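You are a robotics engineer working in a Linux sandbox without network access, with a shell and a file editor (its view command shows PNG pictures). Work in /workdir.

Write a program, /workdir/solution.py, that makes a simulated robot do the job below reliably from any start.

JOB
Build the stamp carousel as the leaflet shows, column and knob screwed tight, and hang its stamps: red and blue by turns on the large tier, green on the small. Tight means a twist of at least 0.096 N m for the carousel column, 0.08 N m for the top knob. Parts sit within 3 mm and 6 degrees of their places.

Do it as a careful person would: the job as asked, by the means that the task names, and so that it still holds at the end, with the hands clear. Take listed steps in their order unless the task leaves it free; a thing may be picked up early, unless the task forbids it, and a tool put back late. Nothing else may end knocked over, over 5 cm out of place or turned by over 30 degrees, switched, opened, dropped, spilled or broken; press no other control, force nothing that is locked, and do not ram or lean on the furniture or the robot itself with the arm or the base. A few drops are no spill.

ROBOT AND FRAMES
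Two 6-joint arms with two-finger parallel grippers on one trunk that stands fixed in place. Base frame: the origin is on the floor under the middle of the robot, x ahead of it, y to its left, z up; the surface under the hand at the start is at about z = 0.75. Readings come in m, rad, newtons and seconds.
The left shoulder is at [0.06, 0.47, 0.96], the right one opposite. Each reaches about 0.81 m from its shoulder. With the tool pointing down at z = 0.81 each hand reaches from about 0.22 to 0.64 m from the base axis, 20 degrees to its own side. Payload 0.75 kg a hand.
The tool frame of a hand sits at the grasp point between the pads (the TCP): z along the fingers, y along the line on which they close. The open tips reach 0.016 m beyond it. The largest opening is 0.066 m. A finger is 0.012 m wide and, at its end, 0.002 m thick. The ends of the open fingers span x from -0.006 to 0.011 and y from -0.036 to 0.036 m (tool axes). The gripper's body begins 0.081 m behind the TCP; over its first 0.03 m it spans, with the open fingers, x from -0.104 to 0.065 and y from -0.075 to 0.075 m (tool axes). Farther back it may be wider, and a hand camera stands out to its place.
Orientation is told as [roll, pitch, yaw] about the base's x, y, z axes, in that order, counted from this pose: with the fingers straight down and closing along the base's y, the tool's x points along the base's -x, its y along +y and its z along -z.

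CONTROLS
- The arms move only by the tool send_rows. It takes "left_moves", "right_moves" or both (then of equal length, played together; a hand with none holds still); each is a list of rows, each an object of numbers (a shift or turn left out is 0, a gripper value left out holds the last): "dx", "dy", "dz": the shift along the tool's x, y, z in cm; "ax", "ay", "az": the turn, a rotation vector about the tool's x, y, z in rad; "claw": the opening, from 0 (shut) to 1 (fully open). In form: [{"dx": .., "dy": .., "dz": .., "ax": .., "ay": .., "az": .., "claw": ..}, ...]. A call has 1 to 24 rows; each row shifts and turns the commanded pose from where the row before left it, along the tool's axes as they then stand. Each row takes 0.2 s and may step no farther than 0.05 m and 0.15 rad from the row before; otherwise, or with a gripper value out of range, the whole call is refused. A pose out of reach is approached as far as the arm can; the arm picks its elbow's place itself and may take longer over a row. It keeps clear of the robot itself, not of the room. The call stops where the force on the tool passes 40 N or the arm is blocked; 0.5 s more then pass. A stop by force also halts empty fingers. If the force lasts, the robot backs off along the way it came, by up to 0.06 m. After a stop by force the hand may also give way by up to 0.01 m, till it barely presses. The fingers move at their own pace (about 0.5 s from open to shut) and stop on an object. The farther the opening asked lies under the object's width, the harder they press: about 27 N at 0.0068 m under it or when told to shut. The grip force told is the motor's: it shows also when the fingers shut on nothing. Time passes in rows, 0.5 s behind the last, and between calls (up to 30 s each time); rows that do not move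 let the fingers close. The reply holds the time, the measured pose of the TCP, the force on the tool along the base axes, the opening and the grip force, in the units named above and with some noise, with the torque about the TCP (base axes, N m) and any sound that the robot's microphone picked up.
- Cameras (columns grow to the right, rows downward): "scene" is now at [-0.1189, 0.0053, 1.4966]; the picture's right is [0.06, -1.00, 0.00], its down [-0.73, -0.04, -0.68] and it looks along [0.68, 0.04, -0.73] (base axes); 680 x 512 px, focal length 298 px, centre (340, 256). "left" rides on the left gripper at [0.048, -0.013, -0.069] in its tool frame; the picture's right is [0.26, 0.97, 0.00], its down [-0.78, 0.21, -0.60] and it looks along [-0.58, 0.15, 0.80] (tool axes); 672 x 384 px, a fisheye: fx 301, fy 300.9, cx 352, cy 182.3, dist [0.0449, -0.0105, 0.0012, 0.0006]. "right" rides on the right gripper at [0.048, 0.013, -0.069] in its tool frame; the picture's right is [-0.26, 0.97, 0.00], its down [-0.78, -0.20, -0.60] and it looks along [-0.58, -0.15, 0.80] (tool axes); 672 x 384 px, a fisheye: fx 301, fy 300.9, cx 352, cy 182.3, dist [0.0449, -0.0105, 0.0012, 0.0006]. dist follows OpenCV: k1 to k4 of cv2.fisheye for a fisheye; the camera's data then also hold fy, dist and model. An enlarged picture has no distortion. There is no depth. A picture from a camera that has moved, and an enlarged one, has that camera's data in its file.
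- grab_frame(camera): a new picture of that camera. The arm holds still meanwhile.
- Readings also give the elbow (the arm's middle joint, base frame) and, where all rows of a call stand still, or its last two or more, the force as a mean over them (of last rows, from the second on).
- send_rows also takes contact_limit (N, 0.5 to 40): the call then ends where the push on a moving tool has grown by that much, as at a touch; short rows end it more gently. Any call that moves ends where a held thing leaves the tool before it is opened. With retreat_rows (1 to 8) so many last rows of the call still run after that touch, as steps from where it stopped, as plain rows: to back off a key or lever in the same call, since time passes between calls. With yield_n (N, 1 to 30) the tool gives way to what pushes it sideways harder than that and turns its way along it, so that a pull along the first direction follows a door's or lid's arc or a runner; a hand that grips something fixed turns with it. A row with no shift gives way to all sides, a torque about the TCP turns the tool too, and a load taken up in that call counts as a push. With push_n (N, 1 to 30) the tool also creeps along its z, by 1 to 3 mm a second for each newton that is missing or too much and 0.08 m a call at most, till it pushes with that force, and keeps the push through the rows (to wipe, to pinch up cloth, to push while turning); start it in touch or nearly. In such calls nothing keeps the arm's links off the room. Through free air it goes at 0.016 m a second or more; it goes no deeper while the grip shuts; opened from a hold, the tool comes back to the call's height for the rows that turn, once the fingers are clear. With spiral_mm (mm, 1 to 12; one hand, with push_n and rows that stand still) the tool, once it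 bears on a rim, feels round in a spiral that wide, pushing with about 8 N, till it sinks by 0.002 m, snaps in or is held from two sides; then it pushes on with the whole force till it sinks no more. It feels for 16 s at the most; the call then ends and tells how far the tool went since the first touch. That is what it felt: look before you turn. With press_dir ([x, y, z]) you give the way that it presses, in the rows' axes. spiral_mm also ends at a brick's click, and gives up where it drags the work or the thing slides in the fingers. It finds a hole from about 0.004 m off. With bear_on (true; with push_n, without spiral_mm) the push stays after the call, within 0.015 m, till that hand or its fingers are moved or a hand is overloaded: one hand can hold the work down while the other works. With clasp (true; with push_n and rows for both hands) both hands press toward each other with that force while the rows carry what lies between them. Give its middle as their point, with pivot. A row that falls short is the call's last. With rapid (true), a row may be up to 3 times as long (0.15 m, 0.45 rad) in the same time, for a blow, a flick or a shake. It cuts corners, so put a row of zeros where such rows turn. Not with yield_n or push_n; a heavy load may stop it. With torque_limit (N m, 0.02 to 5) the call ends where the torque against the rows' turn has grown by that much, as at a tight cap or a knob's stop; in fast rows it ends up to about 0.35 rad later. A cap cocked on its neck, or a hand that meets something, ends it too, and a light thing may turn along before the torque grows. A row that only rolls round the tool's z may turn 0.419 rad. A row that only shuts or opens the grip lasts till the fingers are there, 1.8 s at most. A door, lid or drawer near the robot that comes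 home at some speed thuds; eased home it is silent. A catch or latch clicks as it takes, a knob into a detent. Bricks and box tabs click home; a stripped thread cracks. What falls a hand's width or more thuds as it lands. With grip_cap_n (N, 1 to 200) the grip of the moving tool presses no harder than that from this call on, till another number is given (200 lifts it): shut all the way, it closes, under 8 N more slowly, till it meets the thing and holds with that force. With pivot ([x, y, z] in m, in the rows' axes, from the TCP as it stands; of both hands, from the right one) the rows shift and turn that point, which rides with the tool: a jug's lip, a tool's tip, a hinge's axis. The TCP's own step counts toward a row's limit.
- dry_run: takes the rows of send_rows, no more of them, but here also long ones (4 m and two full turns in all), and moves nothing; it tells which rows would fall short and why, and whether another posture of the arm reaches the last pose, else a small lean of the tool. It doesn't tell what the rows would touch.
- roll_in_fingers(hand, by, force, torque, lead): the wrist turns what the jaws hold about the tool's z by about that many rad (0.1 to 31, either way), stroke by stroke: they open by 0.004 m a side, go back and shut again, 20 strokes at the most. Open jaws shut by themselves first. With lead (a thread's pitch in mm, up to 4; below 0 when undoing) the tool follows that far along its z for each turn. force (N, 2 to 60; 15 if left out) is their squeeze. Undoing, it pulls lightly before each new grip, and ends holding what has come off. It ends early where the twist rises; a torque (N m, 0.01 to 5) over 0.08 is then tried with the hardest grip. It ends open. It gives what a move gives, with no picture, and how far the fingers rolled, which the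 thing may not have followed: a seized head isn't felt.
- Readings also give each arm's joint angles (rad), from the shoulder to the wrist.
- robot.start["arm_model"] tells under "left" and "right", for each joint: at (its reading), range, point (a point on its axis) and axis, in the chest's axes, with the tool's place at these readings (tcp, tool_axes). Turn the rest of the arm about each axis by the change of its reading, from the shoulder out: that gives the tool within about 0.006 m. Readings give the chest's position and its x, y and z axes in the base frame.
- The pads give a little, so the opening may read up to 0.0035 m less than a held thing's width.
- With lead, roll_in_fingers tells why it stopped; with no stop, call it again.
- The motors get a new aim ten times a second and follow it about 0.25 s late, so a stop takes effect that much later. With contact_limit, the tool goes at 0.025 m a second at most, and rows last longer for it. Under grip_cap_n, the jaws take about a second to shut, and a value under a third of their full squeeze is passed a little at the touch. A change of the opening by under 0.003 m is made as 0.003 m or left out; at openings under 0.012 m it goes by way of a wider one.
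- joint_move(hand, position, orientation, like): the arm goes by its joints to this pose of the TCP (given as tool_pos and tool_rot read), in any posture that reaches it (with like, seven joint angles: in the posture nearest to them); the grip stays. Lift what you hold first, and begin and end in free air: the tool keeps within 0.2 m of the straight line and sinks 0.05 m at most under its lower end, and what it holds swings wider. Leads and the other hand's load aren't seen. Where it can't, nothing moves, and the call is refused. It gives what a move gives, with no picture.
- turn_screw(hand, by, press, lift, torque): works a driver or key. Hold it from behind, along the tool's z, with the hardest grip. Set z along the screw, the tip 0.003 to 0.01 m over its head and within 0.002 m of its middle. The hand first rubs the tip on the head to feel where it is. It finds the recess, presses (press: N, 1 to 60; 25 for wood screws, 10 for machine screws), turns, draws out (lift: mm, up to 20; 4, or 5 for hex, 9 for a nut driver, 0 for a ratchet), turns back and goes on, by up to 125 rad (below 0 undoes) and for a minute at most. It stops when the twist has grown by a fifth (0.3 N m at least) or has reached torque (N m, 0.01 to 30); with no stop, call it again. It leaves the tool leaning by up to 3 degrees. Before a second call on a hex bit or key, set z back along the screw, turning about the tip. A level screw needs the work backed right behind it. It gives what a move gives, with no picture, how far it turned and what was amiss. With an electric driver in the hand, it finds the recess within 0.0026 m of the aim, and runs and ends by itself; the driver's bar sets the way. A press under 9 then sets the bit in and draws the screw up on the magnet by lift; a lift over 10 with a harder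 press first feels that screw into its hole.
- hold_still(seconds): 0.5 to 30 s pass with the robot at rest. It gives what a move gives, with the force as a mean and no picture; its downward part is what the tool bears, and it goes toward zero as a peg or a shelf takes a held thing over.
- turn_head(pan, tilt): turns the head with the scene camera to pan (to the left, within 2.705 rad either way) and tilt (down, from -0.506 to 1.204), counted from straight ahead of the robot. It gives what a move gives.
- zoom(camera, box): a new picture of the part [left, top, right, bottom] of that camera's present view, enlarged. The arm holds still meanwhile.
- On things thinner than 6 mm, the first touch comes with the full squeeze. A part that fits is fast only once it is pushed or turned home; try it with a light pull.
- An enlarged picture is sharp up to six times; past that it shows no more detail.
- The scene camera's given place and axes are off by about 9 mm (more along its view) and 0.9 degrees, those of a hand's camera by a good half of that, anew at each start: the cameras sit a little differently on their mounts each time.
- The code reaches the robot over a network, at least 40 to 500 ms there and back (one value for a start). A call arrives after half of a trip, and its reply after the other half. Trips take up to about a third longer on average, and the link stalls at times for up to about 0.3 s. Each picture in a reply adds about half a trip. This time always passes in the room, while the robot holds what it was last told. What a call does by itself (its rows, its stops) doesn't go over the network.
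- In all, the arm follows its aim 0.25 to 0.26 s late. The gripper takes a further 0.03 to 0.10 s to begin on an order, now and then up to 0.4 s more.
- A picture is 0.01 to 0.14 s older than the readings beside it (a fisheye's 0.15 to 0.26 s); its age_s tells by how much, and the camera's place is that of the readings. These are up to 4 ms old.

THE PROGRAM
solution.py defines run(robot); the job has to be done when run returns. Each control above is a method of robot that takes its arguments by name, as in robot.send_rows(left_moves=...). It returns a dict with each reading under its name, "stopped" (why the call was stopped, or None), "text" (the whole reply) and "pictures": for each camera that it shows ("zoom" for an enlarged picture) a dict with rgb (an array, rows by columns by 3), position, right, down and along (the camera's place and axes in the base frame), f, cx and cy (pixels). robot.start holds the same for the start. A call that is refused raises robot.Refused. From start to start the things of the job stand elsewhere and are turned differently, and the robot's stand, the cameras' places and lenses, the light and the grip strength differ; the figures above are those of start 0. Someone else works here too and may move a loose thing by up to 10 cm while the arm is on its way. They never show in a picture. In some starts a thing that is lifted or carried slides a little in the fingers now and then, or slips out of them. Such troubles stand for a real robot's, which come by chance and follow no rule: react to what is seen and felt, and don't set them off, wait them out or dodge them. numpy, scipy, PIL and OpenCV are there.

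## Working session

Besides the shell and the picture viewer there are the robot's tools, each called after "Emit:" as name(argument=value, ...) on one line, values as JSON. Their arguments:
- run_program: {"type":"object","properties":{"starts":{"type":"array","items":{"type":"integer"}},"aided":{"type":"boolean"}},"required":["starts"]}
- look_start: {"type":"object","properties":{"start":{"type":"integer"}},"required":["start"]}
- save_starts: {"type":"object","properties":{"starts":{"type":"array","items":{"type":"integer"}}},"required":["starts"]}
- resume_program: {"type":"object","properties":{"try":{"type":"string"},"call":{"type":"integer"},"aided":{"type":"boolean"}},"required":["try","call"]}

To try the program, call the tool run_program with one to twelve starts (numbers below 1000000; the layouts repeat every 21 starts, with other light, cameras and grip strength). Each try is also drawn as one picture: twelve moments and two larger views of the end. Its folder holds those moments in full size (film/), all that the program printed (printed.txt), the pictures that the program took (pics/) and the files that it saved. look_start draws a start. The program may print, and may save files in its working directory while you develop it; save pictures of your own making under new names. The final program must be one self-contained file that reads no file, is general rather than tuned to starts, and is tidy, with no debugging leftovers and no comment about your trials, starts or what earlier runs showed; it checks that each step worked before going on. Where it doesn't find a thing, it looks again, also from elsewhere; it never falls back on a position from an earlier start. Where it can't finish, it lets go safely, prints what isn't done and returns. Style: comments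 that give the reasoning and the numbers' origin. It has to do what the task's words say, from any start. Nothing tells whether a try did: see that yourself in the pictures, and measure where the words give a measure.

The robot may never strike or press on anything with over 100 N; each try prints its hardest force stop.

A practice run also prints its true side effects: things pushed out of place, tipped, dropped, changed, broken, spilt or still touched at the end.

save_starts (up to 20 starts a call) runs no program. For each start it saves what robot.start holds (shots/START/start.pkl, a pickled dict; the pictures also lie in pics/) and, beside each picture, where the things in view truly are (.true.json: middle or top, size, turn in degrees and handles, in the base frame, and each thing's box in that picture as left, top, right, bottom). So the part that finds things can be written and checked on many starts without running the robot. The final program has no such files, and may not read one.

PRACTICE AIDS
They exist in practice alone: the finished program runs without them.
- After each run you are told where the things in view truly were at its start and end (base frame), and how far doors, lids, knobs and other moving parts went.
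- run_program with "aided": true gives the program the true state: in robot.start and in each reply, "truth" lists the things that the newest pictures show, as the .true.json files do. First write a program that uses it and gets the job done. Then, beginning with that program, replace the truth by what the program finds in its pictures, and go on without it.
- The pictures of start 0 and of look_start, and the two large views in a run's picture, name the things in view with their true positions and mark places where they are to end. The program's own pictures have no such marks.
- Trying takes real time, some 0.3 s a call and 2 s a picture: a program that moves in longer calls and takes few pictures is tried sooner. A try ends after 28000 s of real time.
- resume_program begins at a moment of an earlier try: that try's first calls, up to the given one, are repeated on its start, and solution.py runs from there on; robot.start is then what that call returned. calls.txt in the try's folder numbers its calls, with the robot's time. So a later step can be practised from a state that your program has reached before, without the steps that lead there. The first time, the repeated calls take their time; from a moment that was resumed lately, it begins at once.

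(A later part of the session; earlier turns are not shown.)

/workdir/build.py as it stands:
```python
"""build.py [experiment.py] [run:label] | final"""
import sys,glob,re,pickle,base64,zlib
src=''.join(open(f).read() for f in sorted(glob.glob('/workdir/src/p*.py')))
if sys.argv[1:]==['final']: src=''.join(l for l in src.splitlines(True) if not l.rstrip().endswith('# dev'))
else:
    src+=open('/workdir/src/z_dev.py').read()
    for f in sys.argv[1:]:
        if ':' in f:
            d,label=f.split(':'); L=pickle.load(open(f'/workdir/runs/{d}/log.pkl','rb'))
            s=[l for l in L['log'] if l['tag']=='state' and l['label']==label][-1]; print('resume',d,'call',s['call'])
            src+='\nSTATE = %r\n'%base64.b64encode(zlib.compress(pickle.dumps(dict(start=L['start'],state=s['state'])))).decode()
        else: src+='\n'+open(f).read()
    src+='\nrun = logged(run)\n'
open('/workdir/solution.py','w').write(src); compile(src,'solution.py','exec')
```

```bash
cd /workdir && ls && wc -l src/*.py
```

```text
build.py
dev
mont.py
pics
runs
shots
show_truth.py
solution.py
src
start0
     9 src/p0_head.py
   187 src/p1_geometry.py
   191 src/p2_shapes.py
   132 src/p3_kinematics.py
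   241 src/p4_vision.py
   109 src/p5_parts.py
   185 src/p6_arm.py
   290 src/p7_bench.py
   327 src/p8_handling.py
   313 src/p9_job.py
   212 src/p9b_stamps.py
   241 src/p9c_job.py
    66 src/z_dev.py
  2503 total
```

```bash
cd /workdir && python3 build.py && (time timeout 560 python3 dev/plan_all.py 0 14) 2>&1 | tail -40
```

```text
0 1498s 498 calls cpu 81:  [relocating knob to [-95. 130.  11.] tilt 1.0 with left lean 0.35 at 15 cost 1.9 later 2.0] col:l-0(1.7) 60s, [turning column with left lean -0.00 angle 3.14 cost 1.24] 195s, bus:l20(2.3) 33s, lar:l30(1.9) 34s, sle:l10(1.1) 37s, sma:l-0(0.9) 31s, bus:l10(1.4) 33s, kno:l-10(1.7) 32s, [turning knob with left lean -0.00 angle 3.14 cost 1.24] 288s, red:r30(1.2) 36s, red:r30(1.2) pl 81s, red:r30(1.2) pl 80s, red:r30(1.3) pl 83s, blu:r30(1.2) pr 39s, blu:r30(1.2) pl 81s, blu:r30(1.2) pl 83s, blu:r30(1.2) pl 81s, gre:l20(1.1) 38s, gre:l30(1.1) 25s, gre:r36(1.2) 33s, gre:r50(1.5) pl 77s, pr 15s
14 1539s 511 calls cpu 105:  [relocating knob to [ 85. 210.  11.] tilt 1.0 with left lean 0.17 at 15 cost 1.5 later 1.9] [relocating bush to [-95. 130.   5.] tilt 1.0 with left lean -0.35 at 8 cost 1.8 later 1.3] col:l-0(1.7) 82s, [turning column with left lean -0.00 angle 3.14 cost 1.23] 195s, bus:l20(2.4) 45s, lar:l30(1.9) 39s, sle:l-0(1.1) 37s, sma:l-0(0.9) 31s, bus:l-0(1.2) 31s, kno:l-0(1.7) 33s, [turning knob with left lean -0.00 angle 3.14 cost 1.23] 288s, red:r36(1.3) 36s, red:r36(1.3) pl 83s, red:r36(1.3) pl 83s, red:r36(1.4) pl 83s, blu:r36(1.3) pr 39s, blu:r36(1.3) pl 83s, blu:r36(1.3) pl 82s, blu:r36(1.3) pl 83s, gre:l20(1.2) 40s, gre:l10(1.3) 23s, gre:l20(1.4) pl 50s, gre:r42(1.4) pl 61s, pr 10s

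real	3m6.274s
user	2m47.329s
sys	0m18.782s
```

Emit:
run_program(starts=[0,4,6,9,10,12,2,3,14,16,13,19])

```text
start 0: the program ran to its end; ended at 2018 s after 851 calls; force stops 0; side effects: none; picture: runs/019_start0/film.png
truly, at the start (base frame, m): brass bush middle [0.319, 0.189, 0.767], turned -80.0 degrees; brass bush middle [0.39, 0.265, 0.767], turned -90.0 degrees; spacer sleeve middle [0.54, 0.4, 0.787], turned -90.0 degrees; large tier middle [0.401, 0.4, 0.771], turned -68.0 degrees; small tier middle [0.511, 0.288, 0.77], turned -45.0 degrees; red round stamp middle [0.409, -0.05, 0.795], turned -90.0 degrees; blue round stamp middle [0.361, 0.005, 0.795], turned 112.0 degrees; red round stamp middle [0.455, -0.097, 0.795], turned 135.0 degrees; blue round stamp middle [0.395, -0.181, 0.795], turned -170.0 degrees; red round stamp middle [0.351, -0.253, 0.783], turned 72.0 degrees; blue round stamp middle [0.511, -0.067, 0.795], turned -143.0 degrees; red round stamp middle [0.343, -0.05, 0.795], turned -90.0 degrees; blue round stamp middle [0.406, -0.124, 0.795], turned -93.0 degrees; green round stamp middle [0.475, 0.008, 0.795], turned -90.0 degrees; green round stamp middle [0.343, -0.108, 0.795], turned -90.0 degrees; green round stamp middle [0.501, -0.255, 0.762], turned 5.0 degrees
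truly, at the end (base frame, m): brass bush middle [0.425, 0.149, 0.923], turned -82.0 degrees; spacer sleeve middle [0.426, 0.148, 0.876], turned 47.0 degrees; large tier middle [0.425, 0.149, 0.841], turned -33.0 degrees; small tier middle [0.425, 0.149, 0.909], turned 101.0 degrees; red round stamp middle [0.41, 0.219, 0.821], turned 90.0 degrees; blue round stamp middle [0.484, 0.111, 0.821], turned -85.0 degrees; red round stamp middle [0.438, 0.08, 0.821], turned 87.0 degrees; blue round stamp middle [0.386, 0.09, 0.821], turned 142.0 degrees; red round stamp middle [0.494, 0.161, 0.821], turned 87.0 degrees; blue round stamp middle [0.464, 0.209, 0.821], turned 4.0 degrees; red round stamp middle [0.356, 0.134, 0.821], turned 142.0 degrees; blue round stamp middle [0.367, 0.188, 0.821], turned 146.0 degrees; green round stamp middle [0.379, 0.14, 0.89], turned -91.0 degrees; green round stamp middle [0.418, 0.192, 0.89], turned -157.0 degrees; green round stamp middle [0.433, 0.105, 0.89], turned 106.0 degrees; green round stamp middle [0.468, 0.156, 0.89], turned 142.0 degrees
Mishap: the left arm was stopped on its way.
The carousel is built and hung.

start 4: the program ran to its end; ended at 2127 s after 879 calls; force stops 0; side effects: none; picture: runs/019_start4/film.png
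truly, at the start (base frame, m): brass bush middle [0.261, 0.168, 0.767], turned 93.0 degrees; brass bush middle [0.34, 0.265, 0.767], turned -90.0 degrees; spacer sleeve middle [0.526, 0.547, 0.775], turned 4.0 degrees; large tier middle [0.351, 0.4, 0.771], turned -68.0 degrees; small tier middle [0.461, 0.288, 0.77], turned -45.0 degrees; red round stamp middle [0.359, -0.05, 0.795], turned -90.0 degrees; blue round stamp middle [0.261, 0.028, 0.795], turned -40.0 degrees; red round stamp middle [0.457, -0.114, 0.795], turned 88.0 degrees; blue round stamp middle [0.336, -0.252, 0.783], turned -62.0 degrees; red round stamp middle [0.27, -0.247, 0.762], turned 3.0 degrees; blue round stamp middle [0.425, -0.05, 0.795], turned -90.0 degrees; red round stamp middle [0.305, -0.059, 0.795], turned 0.0 degrees; blue round stamp middle [0.359, -0.108, 0.795], turned -90.0 degrees; green round stamp middle [0.425, 0.008, 0.795], turned -90.0 degrees; green round stamp middle [0.293, -0.108, 0.795], turned -90.0 degrees; green round stamp middle [0.403, -0.155, 0.795], turned 10.0 degrees
truly, at the end (base frame, m): brass bush middle [0.382, 0.152, 0.923], turned -117.0 degrees; spacer sleeve middle [0.382, 0.151, 0.876], turned 145.0 degrees; large tier middle [0.382, 0.152, 0.841], turned 75.0 degrees; small tier middle [0.382, 0.152, 0.909], turned -15.0 degrees; red round stamp middle [0.315, 0.17, 0.821], turned 143.0 degrees; blue round stamp middle [0.416, 0.091, 0.821], turned -7.0 degrees; red round stamp middle [0.4, 0.219, 0.821], turned -109.0 degrees; blue round stamp middle [0.321, 0.117, 0.821], turned -134.0 degrees; red round stamp middle [0.45, 0.133, 0.821], turned -77.0 degrees; blue round stamp middle [0.345, 0.216, 0.821], turned 1.0 degrees;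 red round stamp middle [0.363, 0.084, 0.821], turned 95.0 degrees; blue round stamp middle [0.445, 0.187, 0.821], turned -25.0 degrees; green round stamp middle [0.394, 0.194, 0.89], turned 59.0 degrees; green round stamp middle [0.339, 0.163, 0.89], turned -41.0 degrees; green round stamp middle [0.425, 0.141, 0.89], turned 70.0 degrees; green round stamp middle [0.371, 0.11, 0.89], turned -51.0 degrees
Mishap: the right arm doesn't reach.
Mishap: the right arm doesn't reach.
Mishap: the right arm doesn't reach.
Mishap: the large tier isn't to be seen.
The carousel is built and hung.

start 6: the program ran to its end; ended at 1997 s after 831 calls; force stops 0; side effects: none; picture: runs/019_start6/film.png
truly, at the start (base frame, m): brass bush middle [0.44, -0.049, 0.767], turned -16.0 degrees; brass bush middle [0.39, 0.215, 0.767], turned -90.0 degrees; spacer sleeve middle [0.568, 0.467, 0.775], turned 29.0 degrees; large tier middle [0.401, 0.35, 0.771], turned -68.0 degrees; small tier middle [0.511, 0.238, 0.77], turned -45.0 degrees; red round stamp middle [0.409, -0.1, 0.795], turned -90.0 degrees; blue round stamp middle [0.343, -0.042, 0.795], turned -90.0 degrees; red round stamp middle [0.475, -0.158, 0.795], turned -90.0 degrees; blue round stamp middle [0.413, -0.287, 0.783], turned -163.0 degrees; red round stamp middle [0.369, -0.314, 0.783], turned 165.0 degrees; blue round stamp middle [0.475, -0.1, 0.795], turned -90.0 degrees; red round stamp middle [0.365, -0.111, 0.795], turned -108.0 degrees; blue round stamp middle [0.388, -0.19, 0.795], turned -2.0 degrees; green round stamp middle [0.495, -0.06, 0.795], turned 3.0 degrees; green round stamp middle [0.333, -0.165, 0.795], turned -3.0 degrees; green round stamp middle [0.465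, -0.307, 0.762], turned -174.0 degrees
truly, at the end (base frame, m): brass bush middle [0.416, 0.105, 0.923], turned 21.0 degrees; spacer sleeve middle [0.416, 0.105, 0.876], turned -25.0 degrees; large tier middle [0.416, 0.105, 0.841], turned -168.0 degrees; small tier middle [0.416, 0.105, 0.909], turned 101.0 degrees; red round stamp middle [0.431, 0.036, 0.821], turned 13.0 degrees; blue round stamp middle [0.455, 0.163, 0.821], turned 25.0 degrees; red round stamp middle [0.347, 0.09, 0.821], turned -163.0 degrees; blue round stamp middle [0.378, 0.047, 0.821], turned 148.0 degrees; red round stamp middle [0.484, 0.119, 0.821], turned -123.0 degrees; blue round stamp middle [0.475, 0.068, 0.821], turned -33.0 degrees; red round stamp middle [0.402, 0.174, 0.821], turned -156.0 degrees; blue round stamp middle [0.358, 0.144, 0.821], turned -155.0 degrees; green round stamp middle [0.408, 0.149, 0.89], turned 175.0 degrees; green round stamp middle [0.373, 0.098, 0.89], turned -128.0 degrees; green round stamp middle [0.425, 0.063, 0.89], turned 6.0 degrees; green round stamp middle [0.462, 0.114, 0.89], turned -55.0 degrees
Mishap: the knob isn't where it was.
Mishap: the right arm doesn't reach.
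The carousel is built and hung.

start 9: the program ran to its end; ended at 1640 s after 493 calls; force stops 0; side effects: none; picture: runs/019_start9/film.png
truly, at the start (base frame, m): brass bush middle [0.337, 0.168, 0.767], turned -90.0 degrees; brass bush middle [0.39, 0.165, 0.767], turned -90.0 degrees; spacer sleeve middle [0.579, 0.436, 0.775], turned 155.0 degrees; large tier middle [0.401, 0.3, 0.771], turned -67.0 degrees; small tier middle [0.511, 0.188, 0.77], turned -45.0 degrees; red round stamp middle [0.409, -0.15, 0.795], turned -90.0 degrees; blue round stamp middle [0.343, -0.092, 0.795], turned -90.0 degrees; red round stamp middle [0.458, -0.208, 0.795], turned -101.0 degrees; blue round stamp middle [0.44, -0.274, 0.795], turned 84.0 degrees; red round stamp middle [0.379, -0.349, 0.762], turned -178.0 degrees; blue round stamp middle [0.513, -0.15, 0.795], turned -53.0 degrees; red round stamp middle [0.329, -0.146, 0.795], turned 46.0 degrees; blue round stamp middle [0.409, -0.208, 0.795], turned -90.0 degrees; green round stamp middle [0.469, -0.066, 0.795], turned -90.0 degrees; green round stamp middle [0.374, -0.256, 0.795], turned 172.0 degrees; green round stamp middle [0.523, -0.326, 0.783], turned -146.0 degrees
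truly, at the end (base frame, m): brass bush middle [0.428, 0.052, 0.923], turned -22.0 degrees; spacer sleeve middle [0.428, 0.053, 0.876], turned 111.0 degrees; large tier middle [0.428, 0.052, 0.841], turned -45.0 degrees; small tier middle [0.429, 0.052, 0.909], turned -45.0 degrees; red round stamp middle [0.409, -0.15, 0.795], turned -90.0 degrees; blue round stamp middle [0.343, -0.092, 0.795], turned -90.0 degrees; red round stamp middle [0.458, -0.208, 0.795], turned -101.0 degrees; blue round stamp middle [0.44, -0.274, 0.795], turned 84.0 degrees; red round stamp middle [0.379, -0.349, 0.762], turned -178.0 degrees; blue round stamp middle [0.513, -0.15, 0.795], turned -53.0 degrees; red round stamp middle [0.329, -0.146, 0.795], turned 46.0 degrees; blue round stamp middle [0.409, -0.208, 0.795], turned -90.0 degrees; green round stamp middle [0.469, -0.066, 0.795], turned -90.0 degrees; green round stamp middle [0.374, -0.256, 0.795], turned 172.0 degrees; green round stamp middle [0.523, -0.326, 0.783], turned -146.0 degrees; green round stamp middle [0.416, -0.063, 0.795], turned 162.0 degrees
Mishap: the knob can't be got at.
Mishap: the knob can't be got at.
Mishap: the knob can't be got at.
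Mishap: the knob can't be got at.
Mishap: the knob can't be got at.
Mishap: the knob can't be got at.
Mishap: no knob is to be found.
Mishap: no knob is to be found.
Not done: fit the knob; hang a red stamp; hang a red stamp; hang a red stamp; hang a red stamp; hang a blue stamp; hang a blue stamp; hang a blue stamp; hang a blue stamp; hang a green stamp; hang a green stamp; hang a green stamp; hang a green stamp.

start 10: the program ran to its end; ended at 1924 s after 811 calls; force stops 0; side effects: none; picture: runs/019_start10/film.png
truly, at the start (base frame, m): brass bush middle [0.267, 0.118, 0.767], turned 142.0 degrees; brass bush middle [0.34, 0.315, 0.767], turned -90.0 degrees; spacer sleeve middle [0.498, 0.473, 0.787], turned -111.0 degrees; large tier middle [0.351, 0.45, 0.771], turned -68.0 degrees; small tier middle [0.461, 0.338, 0.77], turned -45.0 degrees; red round stamp middle [0.359, 0.0, 0.795], turned -90.0 degrees; blue round stamp middle [0.293, 0.058, 0.795], turned -90.0 degrees; red round stamp middle [0.43, -0.084, 0.795], turned -22.0 degrees; blue round stamp middle [0.36, -0.192, 0.762], turned 2.0 degrees; red round stamp middle [0.281, -0.103, 0.795], turned 88.0 degrees; blue round stamp middle [0.467, -0.004, 0.795], turned 177.0 degrees; red round stamp middle [0.293, 0.0, 0.795], turned -90.0 degrees; blue round stamp middle [0.359, -0.058, 0.795], turned -90.0 degrees; green round stamp middle [0.425, 0.058, 0.795], turned -90.0 degrees; green round stamp middle [0.293, -0.058, 0.795], turned -90.0 degrees; green round stamp middle [0.41, -0.177, 0.783], turned 135.0 degrees
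truly, at the end (base frame, m): brass bush middle [0.379, 0.202, 0.923], turned 107.0 degrees; spacer sleeve middle [0.379, 0.202, 0.876], turned 116.0 degrees; large tier middle [0.379, 0.202, 0.841], turned -161.0 degrees; small tier middle [0.379, 0.202, 0.909], turned -71.0 degrees; red round stamp middle [0.403, 0.135, 0.821], turned -85.0 degrees; blue round stamp middle [0.317, 0.234, 0.821], turned -143.0 degrees; red round stamp middle [0.312, 0.178, 0.821], turned -96.0 degrees; blue round stamp middle [0.348, 0.14, 0.821], turned 127.0 degrees; red round stamp middle [0.357, 0.268, 0.821], turned 76.0 degrees; blue round stamp middle [0.442, 0.172, 0.821], turned -77.0 degrees; red round stamp middle [0.445, 0.224, 0.821], turned -69.0 degrees; blue round stamp middle [0.411, 0.264, 0.821], turned 47.0 degrees; green round stamp middle [0.42, 0.215, 0.89], turned 152.0 degrees; green round stamp middle [0.364, 0.244, 0.89], turned -72.0 degrees; green round stamp middle [0.394, 0.161, 0.89], turned 106.0 degrees; green round stamp middle [0.337, 0.187, 0.89], turned 27.0 degrees
The carousel is built and hung.

start 12: the program ran to its end; ended at 2134 s after 817 calls; force stops 0; side effects: none; picture: runs/019_start12/film.png
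truly, at the start (base frame, m): brass bush middle [0.433, 0.115, 0.767], turned 84.0 degrees; brass bush middle [0.29, 0.215, 0.767], turned -90.0 degrees; spacer sleeve middle [0.494, 0.453, 0.775], turned 11.0 degrees; large tier middle [0.301, 0.35, 0.771], turned -68.0 degrees; small tier middle [0.411, 0.238, 0.77], turned -45.0 degrees; red round stamp middle [0.309, -0.1, 0.795], turned -90.0 degrees; blue round stamp middle [0.243, -0.042, 0.795], turned -90.0 degrees; red round stamp middle [0.36, -0.168, 0.795], turned -23.0 degrees; blue round stamp middle [0.345, -0.295, 0.762], turned 179.0 degrees; red round stamp middle [0.219, -0.236, 0.795], turned -77.0 degrees; blue round stamp middle [0.375, -0.1, 0.795], turned -90.0 degrees; red round stamp middle [0.261, -0.114, 0.795], turned 176.0 degrees; blue round stamp middle [0.311, -0.145, 0.795], turned 106.0 degrees; green round stamp middle [0.375, -0.042, 0.795], turned -90.0 degrees; green round stamp middle [0.254, -0.189, 0.795], turned -17.0 degrees; green round stamp middle [0.412, -0.21, 0.795], turned -12.0 degrees
truly, at the end (base frame, m): brass bush middle [0.329, 0.102, 0.923], turned 121.0 degrees; spacer sleeve middle [0.329, 0.102, 0.876], turned -64.0 degrees; large tier middle [0.329, 0.102, 0.841], turned -25.0 degrees; small tier middle [0.328, 0.102, 0.909], turned 2.0 degrees; red round stamp middle [0.304, 0.168, 0.821], turned 93.0 degrees; blue round stamp middle [0.394, 0.074, 0.821], turned 52.0 degrees; red round stamp middle [0.352, 0.037, 0.821], turned 116.0 degrees; blue round stamp middle [0.253, 0.045, 0.775], turned -44.0 degrees; red round stamp middle [0.396, 0.128, 0.821], turned 169.0 degrees; blue round stamp middle [0.358, 0.165, 0.821], turned 141.0 degrees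; red round stamp middle [0.263, 0.078, 0.821], turned -145.0 degrees; blue round stamp middle [0.265, 0.131, 0.821], turned 82.0 degrees; green round stamp middle [0.375, -0.042, 0.795], turned -90.0 degrees; green round stamp middle [0.273, -0.126, 0.795], turned 171.0 degrees; green round stamp middle [0.412, -0.21, 0.795], turned -12.0 degrees; green round stamp middle [0.295, 0.016, 0.775], turned -172.0 degrees
Mishap: the left arm was stopped on its way.
Mishap: the right arm doesn't reach.
Mishap: the blue stamp can't be got at.
Mishap: the blue stamp can't be got at.
Mishap: the blue stamp can't be got at.
Mishap: no blue stamp is to be found.
Mishap: the blue stamp can't be got at.
Mishap: no blue stamp is to be found.
Mishap: no blue stamp is to be found.
Not done: hang a blue stamp; hang a green stamp; hang a green stamp; hang a green stamp; hang a green stamp.

start 2: the program ran to its end; ended at 1750 s after 749 calls; force stops 0; side effects: none; picture: runs/019_start2/film.png
truly, at the start (base frame, m): brass bush middle [0.294, 0.278, 0.759], turned 92.0 degrees; brass bush middle [0.39, 0.315, 0.767], turned -90.0 degrees; spacer sleeve middle [0.538, 0.589, 0.775], turned 88.0 degrees; large tier middle [0.401, 0.45, 0.771], turned -68.0 degrees; small tier middle [0.511, 0.338, 0.77], turned -45.0 degrees; red round stamp middle [0.409, 0.0, 0.795], turned -90.0 degrees; blue round stamp middle [0.32, 0.044, 0.795], turned 136.0 degrees; red round stamp middle [0.504, -0.068, 0.795], turned -115.0 degrees; blue round stamp middle [0.443, -0.167, 0.783], turned -119.0 degrees; red round stamp middle [0.322, -0.102, 0.795], turned -90.0 degrees; blue round stamp middle [0.475, 0.0, 0.795], turned -90.0 degrees; red round stamp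 middle [0.348, -0.007, 0.795], turned 17.0 degrees; blue round stamp middle [0.432, -0.085, 0.795], turned 176.0 degrees; green round stamp middle [0.512, 0.048, 0.795], turned -136.0 degrees; green round stamp middle [0.311, -0.058, 0.795], turned 155.0 degrees; green round stamp middle [0.518, -0.125, 0.795], turned -159.0 degrees
truly, at the end (base frame, m): brass bush middle [0.426, 0.2, 0.923], turned 168.0 degrees; spacer sleeve middle [0.425, 0.2, 0.876], turned 167.0 degrees; large tier middle [0.425, 0.2, 0.841], turned 13.0 degrees; small tier middle [0.425, 0.2, 0.909], turned -75.0 degrees; red round stamp middle [0.357, 0.185, 0.821], turned -63.0 degrees; blue round stamp middle [0.366, 0.238, 0.821], turned 133.0 degrees; red round stamp middle [0.493, 0.217, 0.821], turned 80.0 degrees; blue round stamp middle [0.389, 0.141, 0.821], turned -29.0 degrees; red round stamp middle [0.408, 0.268, 0.821], turned -152.0 degrees; blue round stamp middle [0.463, 0.259, 0.821], turned -173.0 degrees; red round stamp middle [0.443, 0.132, 0.821], turned 136.0 degrees; blue round stamp middle [0.484, 0.163, 0.821], turned 64.0 degrees; green round stamp middle [0.414, 0.242, 0.89], turned -151.0 degrees; green round stamp middle [0.468, 0.211, 0.89], turned 43.0 degrees; green round stamp middle [0.383, 0.189, 0.89], turned -111.0 degrees; green round stamp middle [0.437, 0.158, 0.89], turned -62.0 degrees
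The carousel is built and hung.

start 3: the program ran to its end; ended at 1886 s after 809 calls; force stops 0; side effects: none; picture: runs/019_start3/film.png
truly, at the start (base frame, m): brass bush middle [0.272, 0.18, 0.767], turned 123.0 degrees; brass bush middle [0.34, 0.265, 0.767], turned -90.0 degrees; spacer sleeve middle [0.494, 0.524, 0.757], turned 2.0 degrees; large tier middle [0.351, 0.4, 0.771], turned -68.0 degrees; small tier middle [0.461, 0.288, 0.77], turned -45.0 degrees; red round stamp middle [0.333, -0.051, 0.795], turned 150.0 degrees; blue round stamp middle [0.269, 0.017, 0.795], turned 38.0 degrees; red round stamp middle [0.425, -0.108, 0.795], turned -90.0 degrees; blue round stamp middle [0.395, -0.213, 0.783], turned 68.0 degrees; red round stamp middle [0.28, -0.245, 0.783], turned 176.0 degrees; blue round stamp middle [0.469, -0.086, 0.795], turned -177.0 degrees; red round stamp middle [0.282, -0.051, 0.795], turned -12.0 degrees; blue round stamp middle [0.337, -0.108, 0.795], turned -59.0 degrees; green round stamp middle [0.411, -0.026, 0.795], turned -56.0 degrees; green round stamp middle [0.258, -0.153, 0.795], turned 100.0 degrees; green round stamp middle [0.468, -0.189, 0.795], turned -85.0 degrees
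truly, at the end (base frame, m): brass bush middle [0.352, 0.157, 0.923], turned 15.0 degrees; spacer sleeve middle [0.352, 0.156, 0.876], turned -106.0 degrees; large tier middle [0.352, 0.157, 0.841], turned -65.0 degrees; small tier middle [0.352, 0.156, 0.909], turned -154.0 degrees; red round stamp middle [0.382, 0.093, 0.821], turned -74.0 degrees; blue round stamp middle [0.418, 0.133, 0.821], turned 94.0 degrees; red round stamp middle [0.289, 0.128, 0.821], turned -36.0 degrees; blue round stamp middle [0.328, 0.092, 0.821], turned 152.0 degrees; red round stamp middle [0.416, 0.186, 0.821], turned -99.0 degrees; blue round stamp middle [0.377, 0.224, 0.821], turned 29.0 degrees; red round stamp middle [0.324, 0.22, 0.821], turned -61.0 degrees; blue round stamp middle [0.287, 0.182, 0.821], turned -96.0 degrees; green round stamp middle [0.393, 0.176, 0.89], turned 139.0 degrees; green round stamp middle [0.313, 0.138, 0.89], turned -8.0 degrees; green round stamp middle [0.372, 0.117, 0.89], turned 62.0 degrees; green round stamp middle [0.334, 0.196, 0.89], turned 165.0 degrees
Mishap: the left arm was stopped on its way.
The carousel is built and hung.

start 14: the program ran to its end; ended at 2349 s after 985 calls; force stops 0; side effects: none; picture: runs/019_start14/film.png
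truly, at the start (base frame, m): brass bush middle [0.546, 0.18, 0.767], turned 51.0 degrees; brass bush middle [0.39, 0.315, 0.767], turned -90.0 degrees; spacer sleeve middle [0.577, 0.558, 0.775], turned 76.0 degrees; large tier middle [0.401, 0.45, 0.771], turned -68.0 degrees; small tier middle [0.511, 0.338, 0.77], turned -45.0 degrees; red round stamp middle [0.409, 0.0, 0.795], turned -90.0 degrees; blue round stamp middle [0.311, 0.057, 0.795], turned 115.0 degrees; red round stamp middle [0.464, -0.068, 0.795], turned 56.0 degrees; blue round stamp middle [0.409, -0.116, 0.795], turned -90.0 degrees; red round stamp middle [0.31, -0.127, 0.795], turned 164.0 degrees; blue round stamp middle [0.52, -0.001, 0.795], turned -37.0 degrees; red round stamp middle [0.343, 0.0, 0.795], turned -90.0 degrees; blue round stamp middle [0.409, -0.058, 0.795], turned -90.0 degrees; green round stamp middle [0.475, 0.058, 0.795], turned -90.0 degrees; green round stamp middle [0.357, -0.066, 0.795], turned 127.0 degrees; green round stamp middle [0.428, -0.179, 0.783], turned -90.0 degrees
truly, at the end (base frame, m): brass bush middle [0.424, 0.21, 0.923], turned -58.0 degrees; spacer sleeve middle [0.424, 0.21, 0.876], turned -120.0 degrees; large tier middle [0.424, 0.21, 0.841], turned -74.0 degrees; small tier middle [0.424, 0.21, 0.909], turned 108.0 degrees; red round stamp middle [0.445, 0.144, 0.821], turned -10.0 degrees; blue round stamp middle [0.485, 0.177, 0.821], turned -129.0 degrees; red round stamp middle [0.491, 0.23, 0.821], turned -77.0 degrees; blue round stamp middle [0.391, 0.149, 0.821], turned -13.0 degrees; red round stamp middle [0.404, 0.277, 0.821], turned 131.0 degrees; blue round stamp middle [0.364, 0.245, 0.821], turned -110.0 degrees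; red round stamp middle [0.357, 0.192, 0.821], turned -90.0 degrees; blue round stamp middle [0.459, 0.271, 0.821], turned 150.0 degrees; green round stamp middle [0.439, 0.168, 0.89], turned 23.0 degrees; green round stamp middle [0.382, 0.196, 0.89], turned -121.0 degrees; green round stamp middle [0.466, 0.223, 0.89], turned 79.0 degrees; green round stamp middle [0.41, 0.252, 0.89], turned 165.0 degrees
Mishap: the carousel isn't as it was.
Mishap: the left arm was stopped on its way.
Mishap: the left arm was stopped on its way.
Not done: turn the greens in line with the reds.

start 16: the program ran to its end; ended at 1802 s after 750 calls; force stops 0; side effects: none; picture: runs/019_start16/film.png
truly, at the start (base frame, m): brass bush middle [0.243, 0.101, 0.759], turned -97.0 degrees; brass bush middle [0.34, 0.265, 0.767], turned -90.0 degrees; spacer sleeve middle [0.519, 0.558, 0.775], turned -68.0 degrees; large tier middle [0.351, 0.4, 0.771], turned -68.0 degrees; small tier middle [0.461, 0.288, 0.77], turned -45.0 degrees; red round stamp middle [0.359, -0.05, 0.795], turned -90.0 degrees; blue round stamp middle [0.293, 0.008, 0.795], turned -90.0 degrees; red round stamp middle [0.457, -0.098, 0.795], turned 150.0 degrees; blue round stamp middle [0.319, -0.253, 0.783], turned 57.0 degrees; red round stamp middle [0.258, -0.18, 0.795], turned 152.0 degrees; blue round stamp middle [0.425, -0.05, 0.795], turned -90.0 degrees; red round stamp middle [0.293, -0.05, 0.795], turned -90.0 degrees; blue round stamp middle [0.321, -0.093, 0.795], turned 83.0 degrees; green round stamp middle [0.409, -0.003, 0.795], turned -67.0 degrees; green round stamp middle [0.263, -0.091, 0.795], turned 105.0 degrees; green round stamp middle [0.408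, -0.262, 0.783], turned -58.0 degrees
truly, at the end (base frame, m): brass bush middle [0.382, 0.15, 0.923], turned -54.0 degrees; spacer sleeve middle [0.382, 0.15, 0.876], turned 21.0 degrees; large tier middle [0.382, 0.15, 0.841], turned 64.0 degrees; small tier middle [0.382, 0.15, 0.909], turned 19.0 degrees; red round stamp middle [0.316, 0.128, 0.821], turned -44.0 degrees; blue round stamp middle [0.413, 0.212, 0.821], turned 49.0 degrees; red round stamp middle [0.36, 0.216, 0.821], turned 158.0 degrees; blue round stamp middle [0.353, 0.087, 0.821], turned -5.0 degrees; red round stamp middle [0.448, 0.174, 0.821], turned -149.0 degrees; blue round stamp middle [0.32, 0.18, 0.821], turned 137.0 degrees; red round stamp middle [0.405, 0.084, 0.821], turned 65.0 degrees; blue round stamp middle [0.445, 0.12, 0.821], turned -94.0 degrees; green round stamp middle [0.368, 0.191, 0.89], turned 160.0 degrees; green round stamp middle [0.424, 0.163, 0.89], turned 4.0 degrees; green round stamp middle [0.396, 0.107, 0.89], turned -84.0 degrees; green round stamp middle [0.34, 0.135, 0.89], turned -139.0 degrees
Mishap: the right arm was stopped on its way.
The carousel is built and hung.

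start 13: the program ran to its end; ended at 1937 s after 795 calls; force stops 0; side effects: none; picture: runs/019_start13/film.png
truly, at the start (base frame, m): brass bush middle [0.317, 0.097, 0.767], turned 62.0 degrees; brass bush middle [0.39, 0.165, 0.767], turned -90.0 degrees; spacer sleeve middle [0.495, 0.448, 0.775], turned -3.0 degrees; large tier middle [0.401, 0.3, 0.771], turned -68.0 degrees; small tier middle [0.511, 0.188, 0.77], turned -45.0 degrees; red round stamp middle [0.409, -0.15, 0.795], turned -90.0 degrees; blue round stamp middle [0.307, -0.07, 0.795], turned -36.0 degrees; red round stamp middle [0.472, -0.235, 0.795], turned -100.0 degrees; blue round stamp middle [0.424, -0.265, 0.795], turned 57.0 degrees; red round stamp middle [0.364, -0.294, 0.795], turned 147.0 degrees; blue round stamp middle [0.521, -0.166, 0.795], turned 50.0 degrees; red round stamp middle [0.343, -0.15, 0.795], turned -90.0 degrees; blue round stamp middle [0.409, -0.208, 0.795], turned -90.0 degrees; green round stamp middle [0.475, -0.092, 0.795], turned -90.0 degrees; green round stamp middle [0.321, -0.195, 0.795], turned 67.0 degrees; green round stamp middle [0.484, -0.286, 0.795], turned 115.0 degrees
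truly, at the end (base frame, m): brass bush middle [0.431, 0.056, 0.923], turned 133.0 degrees; spacer sleeve middle [0.431, 0.056, 0.876], turned 44.0 degrees; large tier middle [0.431, 0.056, 0.841], turned 11.0 degrees; small tier middle [0.431, 0.056, 0.909], turned -169.0 degrees; red round stamp middle [0.445, -0.012, 0.821], turned -92.0 degrees; blue round stamp middle [0.489, 0.018, 0.821], turned 169.0 degrees; red round stamp middle [0.499, 0.07, 0.821], turned 121.0 degrees; blue round stamp middle [0.391, -0.001, 0.821], turned 7.0 degrees; red round stamp middle [0.418, 0.125, 0.821], turned -38.0 degrees; blue round stamp middle [0.471, 0.113, 0.821], turned -89.0 degrees; red round stamp middle [0.362, 0.042, 0.821], turned -68.0 degrees; blue round stamp middle [0.373, 0.094, 0.821], turned 131.0 degrees; green round stamp middle [0.422, 0.099, 0.89], turned 145.0 degrees; green round stamp middle [0.388, 0.048, 0.89], turned -33.0 degrees; green round stamp middle [0.441, 0.013, 0.89], turned 152.0 degrees; green round stamp middle [0.475, 0.065, 0.89], turned 27.0 degrees
The carousel is built and hung.

start 19: the program ran to its end; ended at 2007 s after 802 calls; force stops 0; side effects: none; picture: runs/019_start19/film.png
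truly, at the start (base frame, m): brass bush middle [0.262, 0.013, 0.767], turned 12.0 degrees; brass bush middle [0.34, 0.165, 0.767], turned -90.0 degrees; spacer sleeve middle [0.518, 0.428, 0.775], turned -121.0 degrees; large tier middle [0.351, 0.3, 0.771], turned -68.0 degrees; small tier middle [0.461, 0.188, 0.77], turned -45.0 degrees; red round stamp middle [0.337, -0.153, 0.795], turned -163.0 degrees; blue round stamp middle [0.262, -0.084, 0.795], turned 4.0 degrees; red round stamp middle [0.47, -0.237, 0.795], turned 140.0 degrees; blue round stamp middle [0.363, -0.337, 0.783], turned 119.0 degrees; red round stamp middle [0.286, -0.326, 0.783], turned 25.0 degrees; blue round stamp middle [0.427, -0.166, 0.795], turned 10.0 degrees; red round stamp middle [0.267, -0.156, 0.795], turned -30.0 degrees; blue round stamp middle [0.372, -0.261, 0.795], turned 135.0 degrees; green round stamp middle [0.413, -0.092, 0.795], turned 175.0 degrees; green round stamp middle [0.261, -0.22, 0.795], turned 111.0 degrees; green round stamp middle [0.431, -0.286, 0.795], turned 118.0 degrees
truly, at the end (base frame, m): brass bush middle [0.383, 0.049, 0.923], turned 48.0 degrees; spacer sleeve middle [0.382, 0.049, 0.876], turned -175.0 degrees; large tier middle [0.383, 0.05, 0.841], turned -69.0 degrees; small tier middle [0.383, 0.049, 0.909], turned 113.0 degrees; red round stamp middle [0.409, -0.015, 0.821], turned 5.0 degrees; blue round stamp middle [0.319, 0.078, 0.821], turned -49.0 degrees; red round stamp middle [0.318, 0.024, 0.821], turned -135.0 degrees; blue round stamp middle [0.356, -0.015, 0.821], turned -146.0 degrees; red round stamp middle [0.356, 0.114, 0.821], turned -135.0 degrees; blue round stamp middle [0.411, 0.115, 0.821], turned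 -118.0 degrees; red round stamp middle [0.448, 0.074, 0.821], turned -145.0 degrees; blue round stamp middle [0.446, 0.021, 0.821], turned -59.0 degrees; green round stamp middle [0.366, 0.09, 0.89], turned 2.0 degrees; green round stamp middle [0.343, 0.033, 0.89], turned -43.0 degrees; green round stamp middle [0.401, 0.01, 0.89], turned -80.0 degrees; green round stamp middle [0.423, 0.067, 0.89], turned -169.0 degrees
The carousel is built and hung.
```

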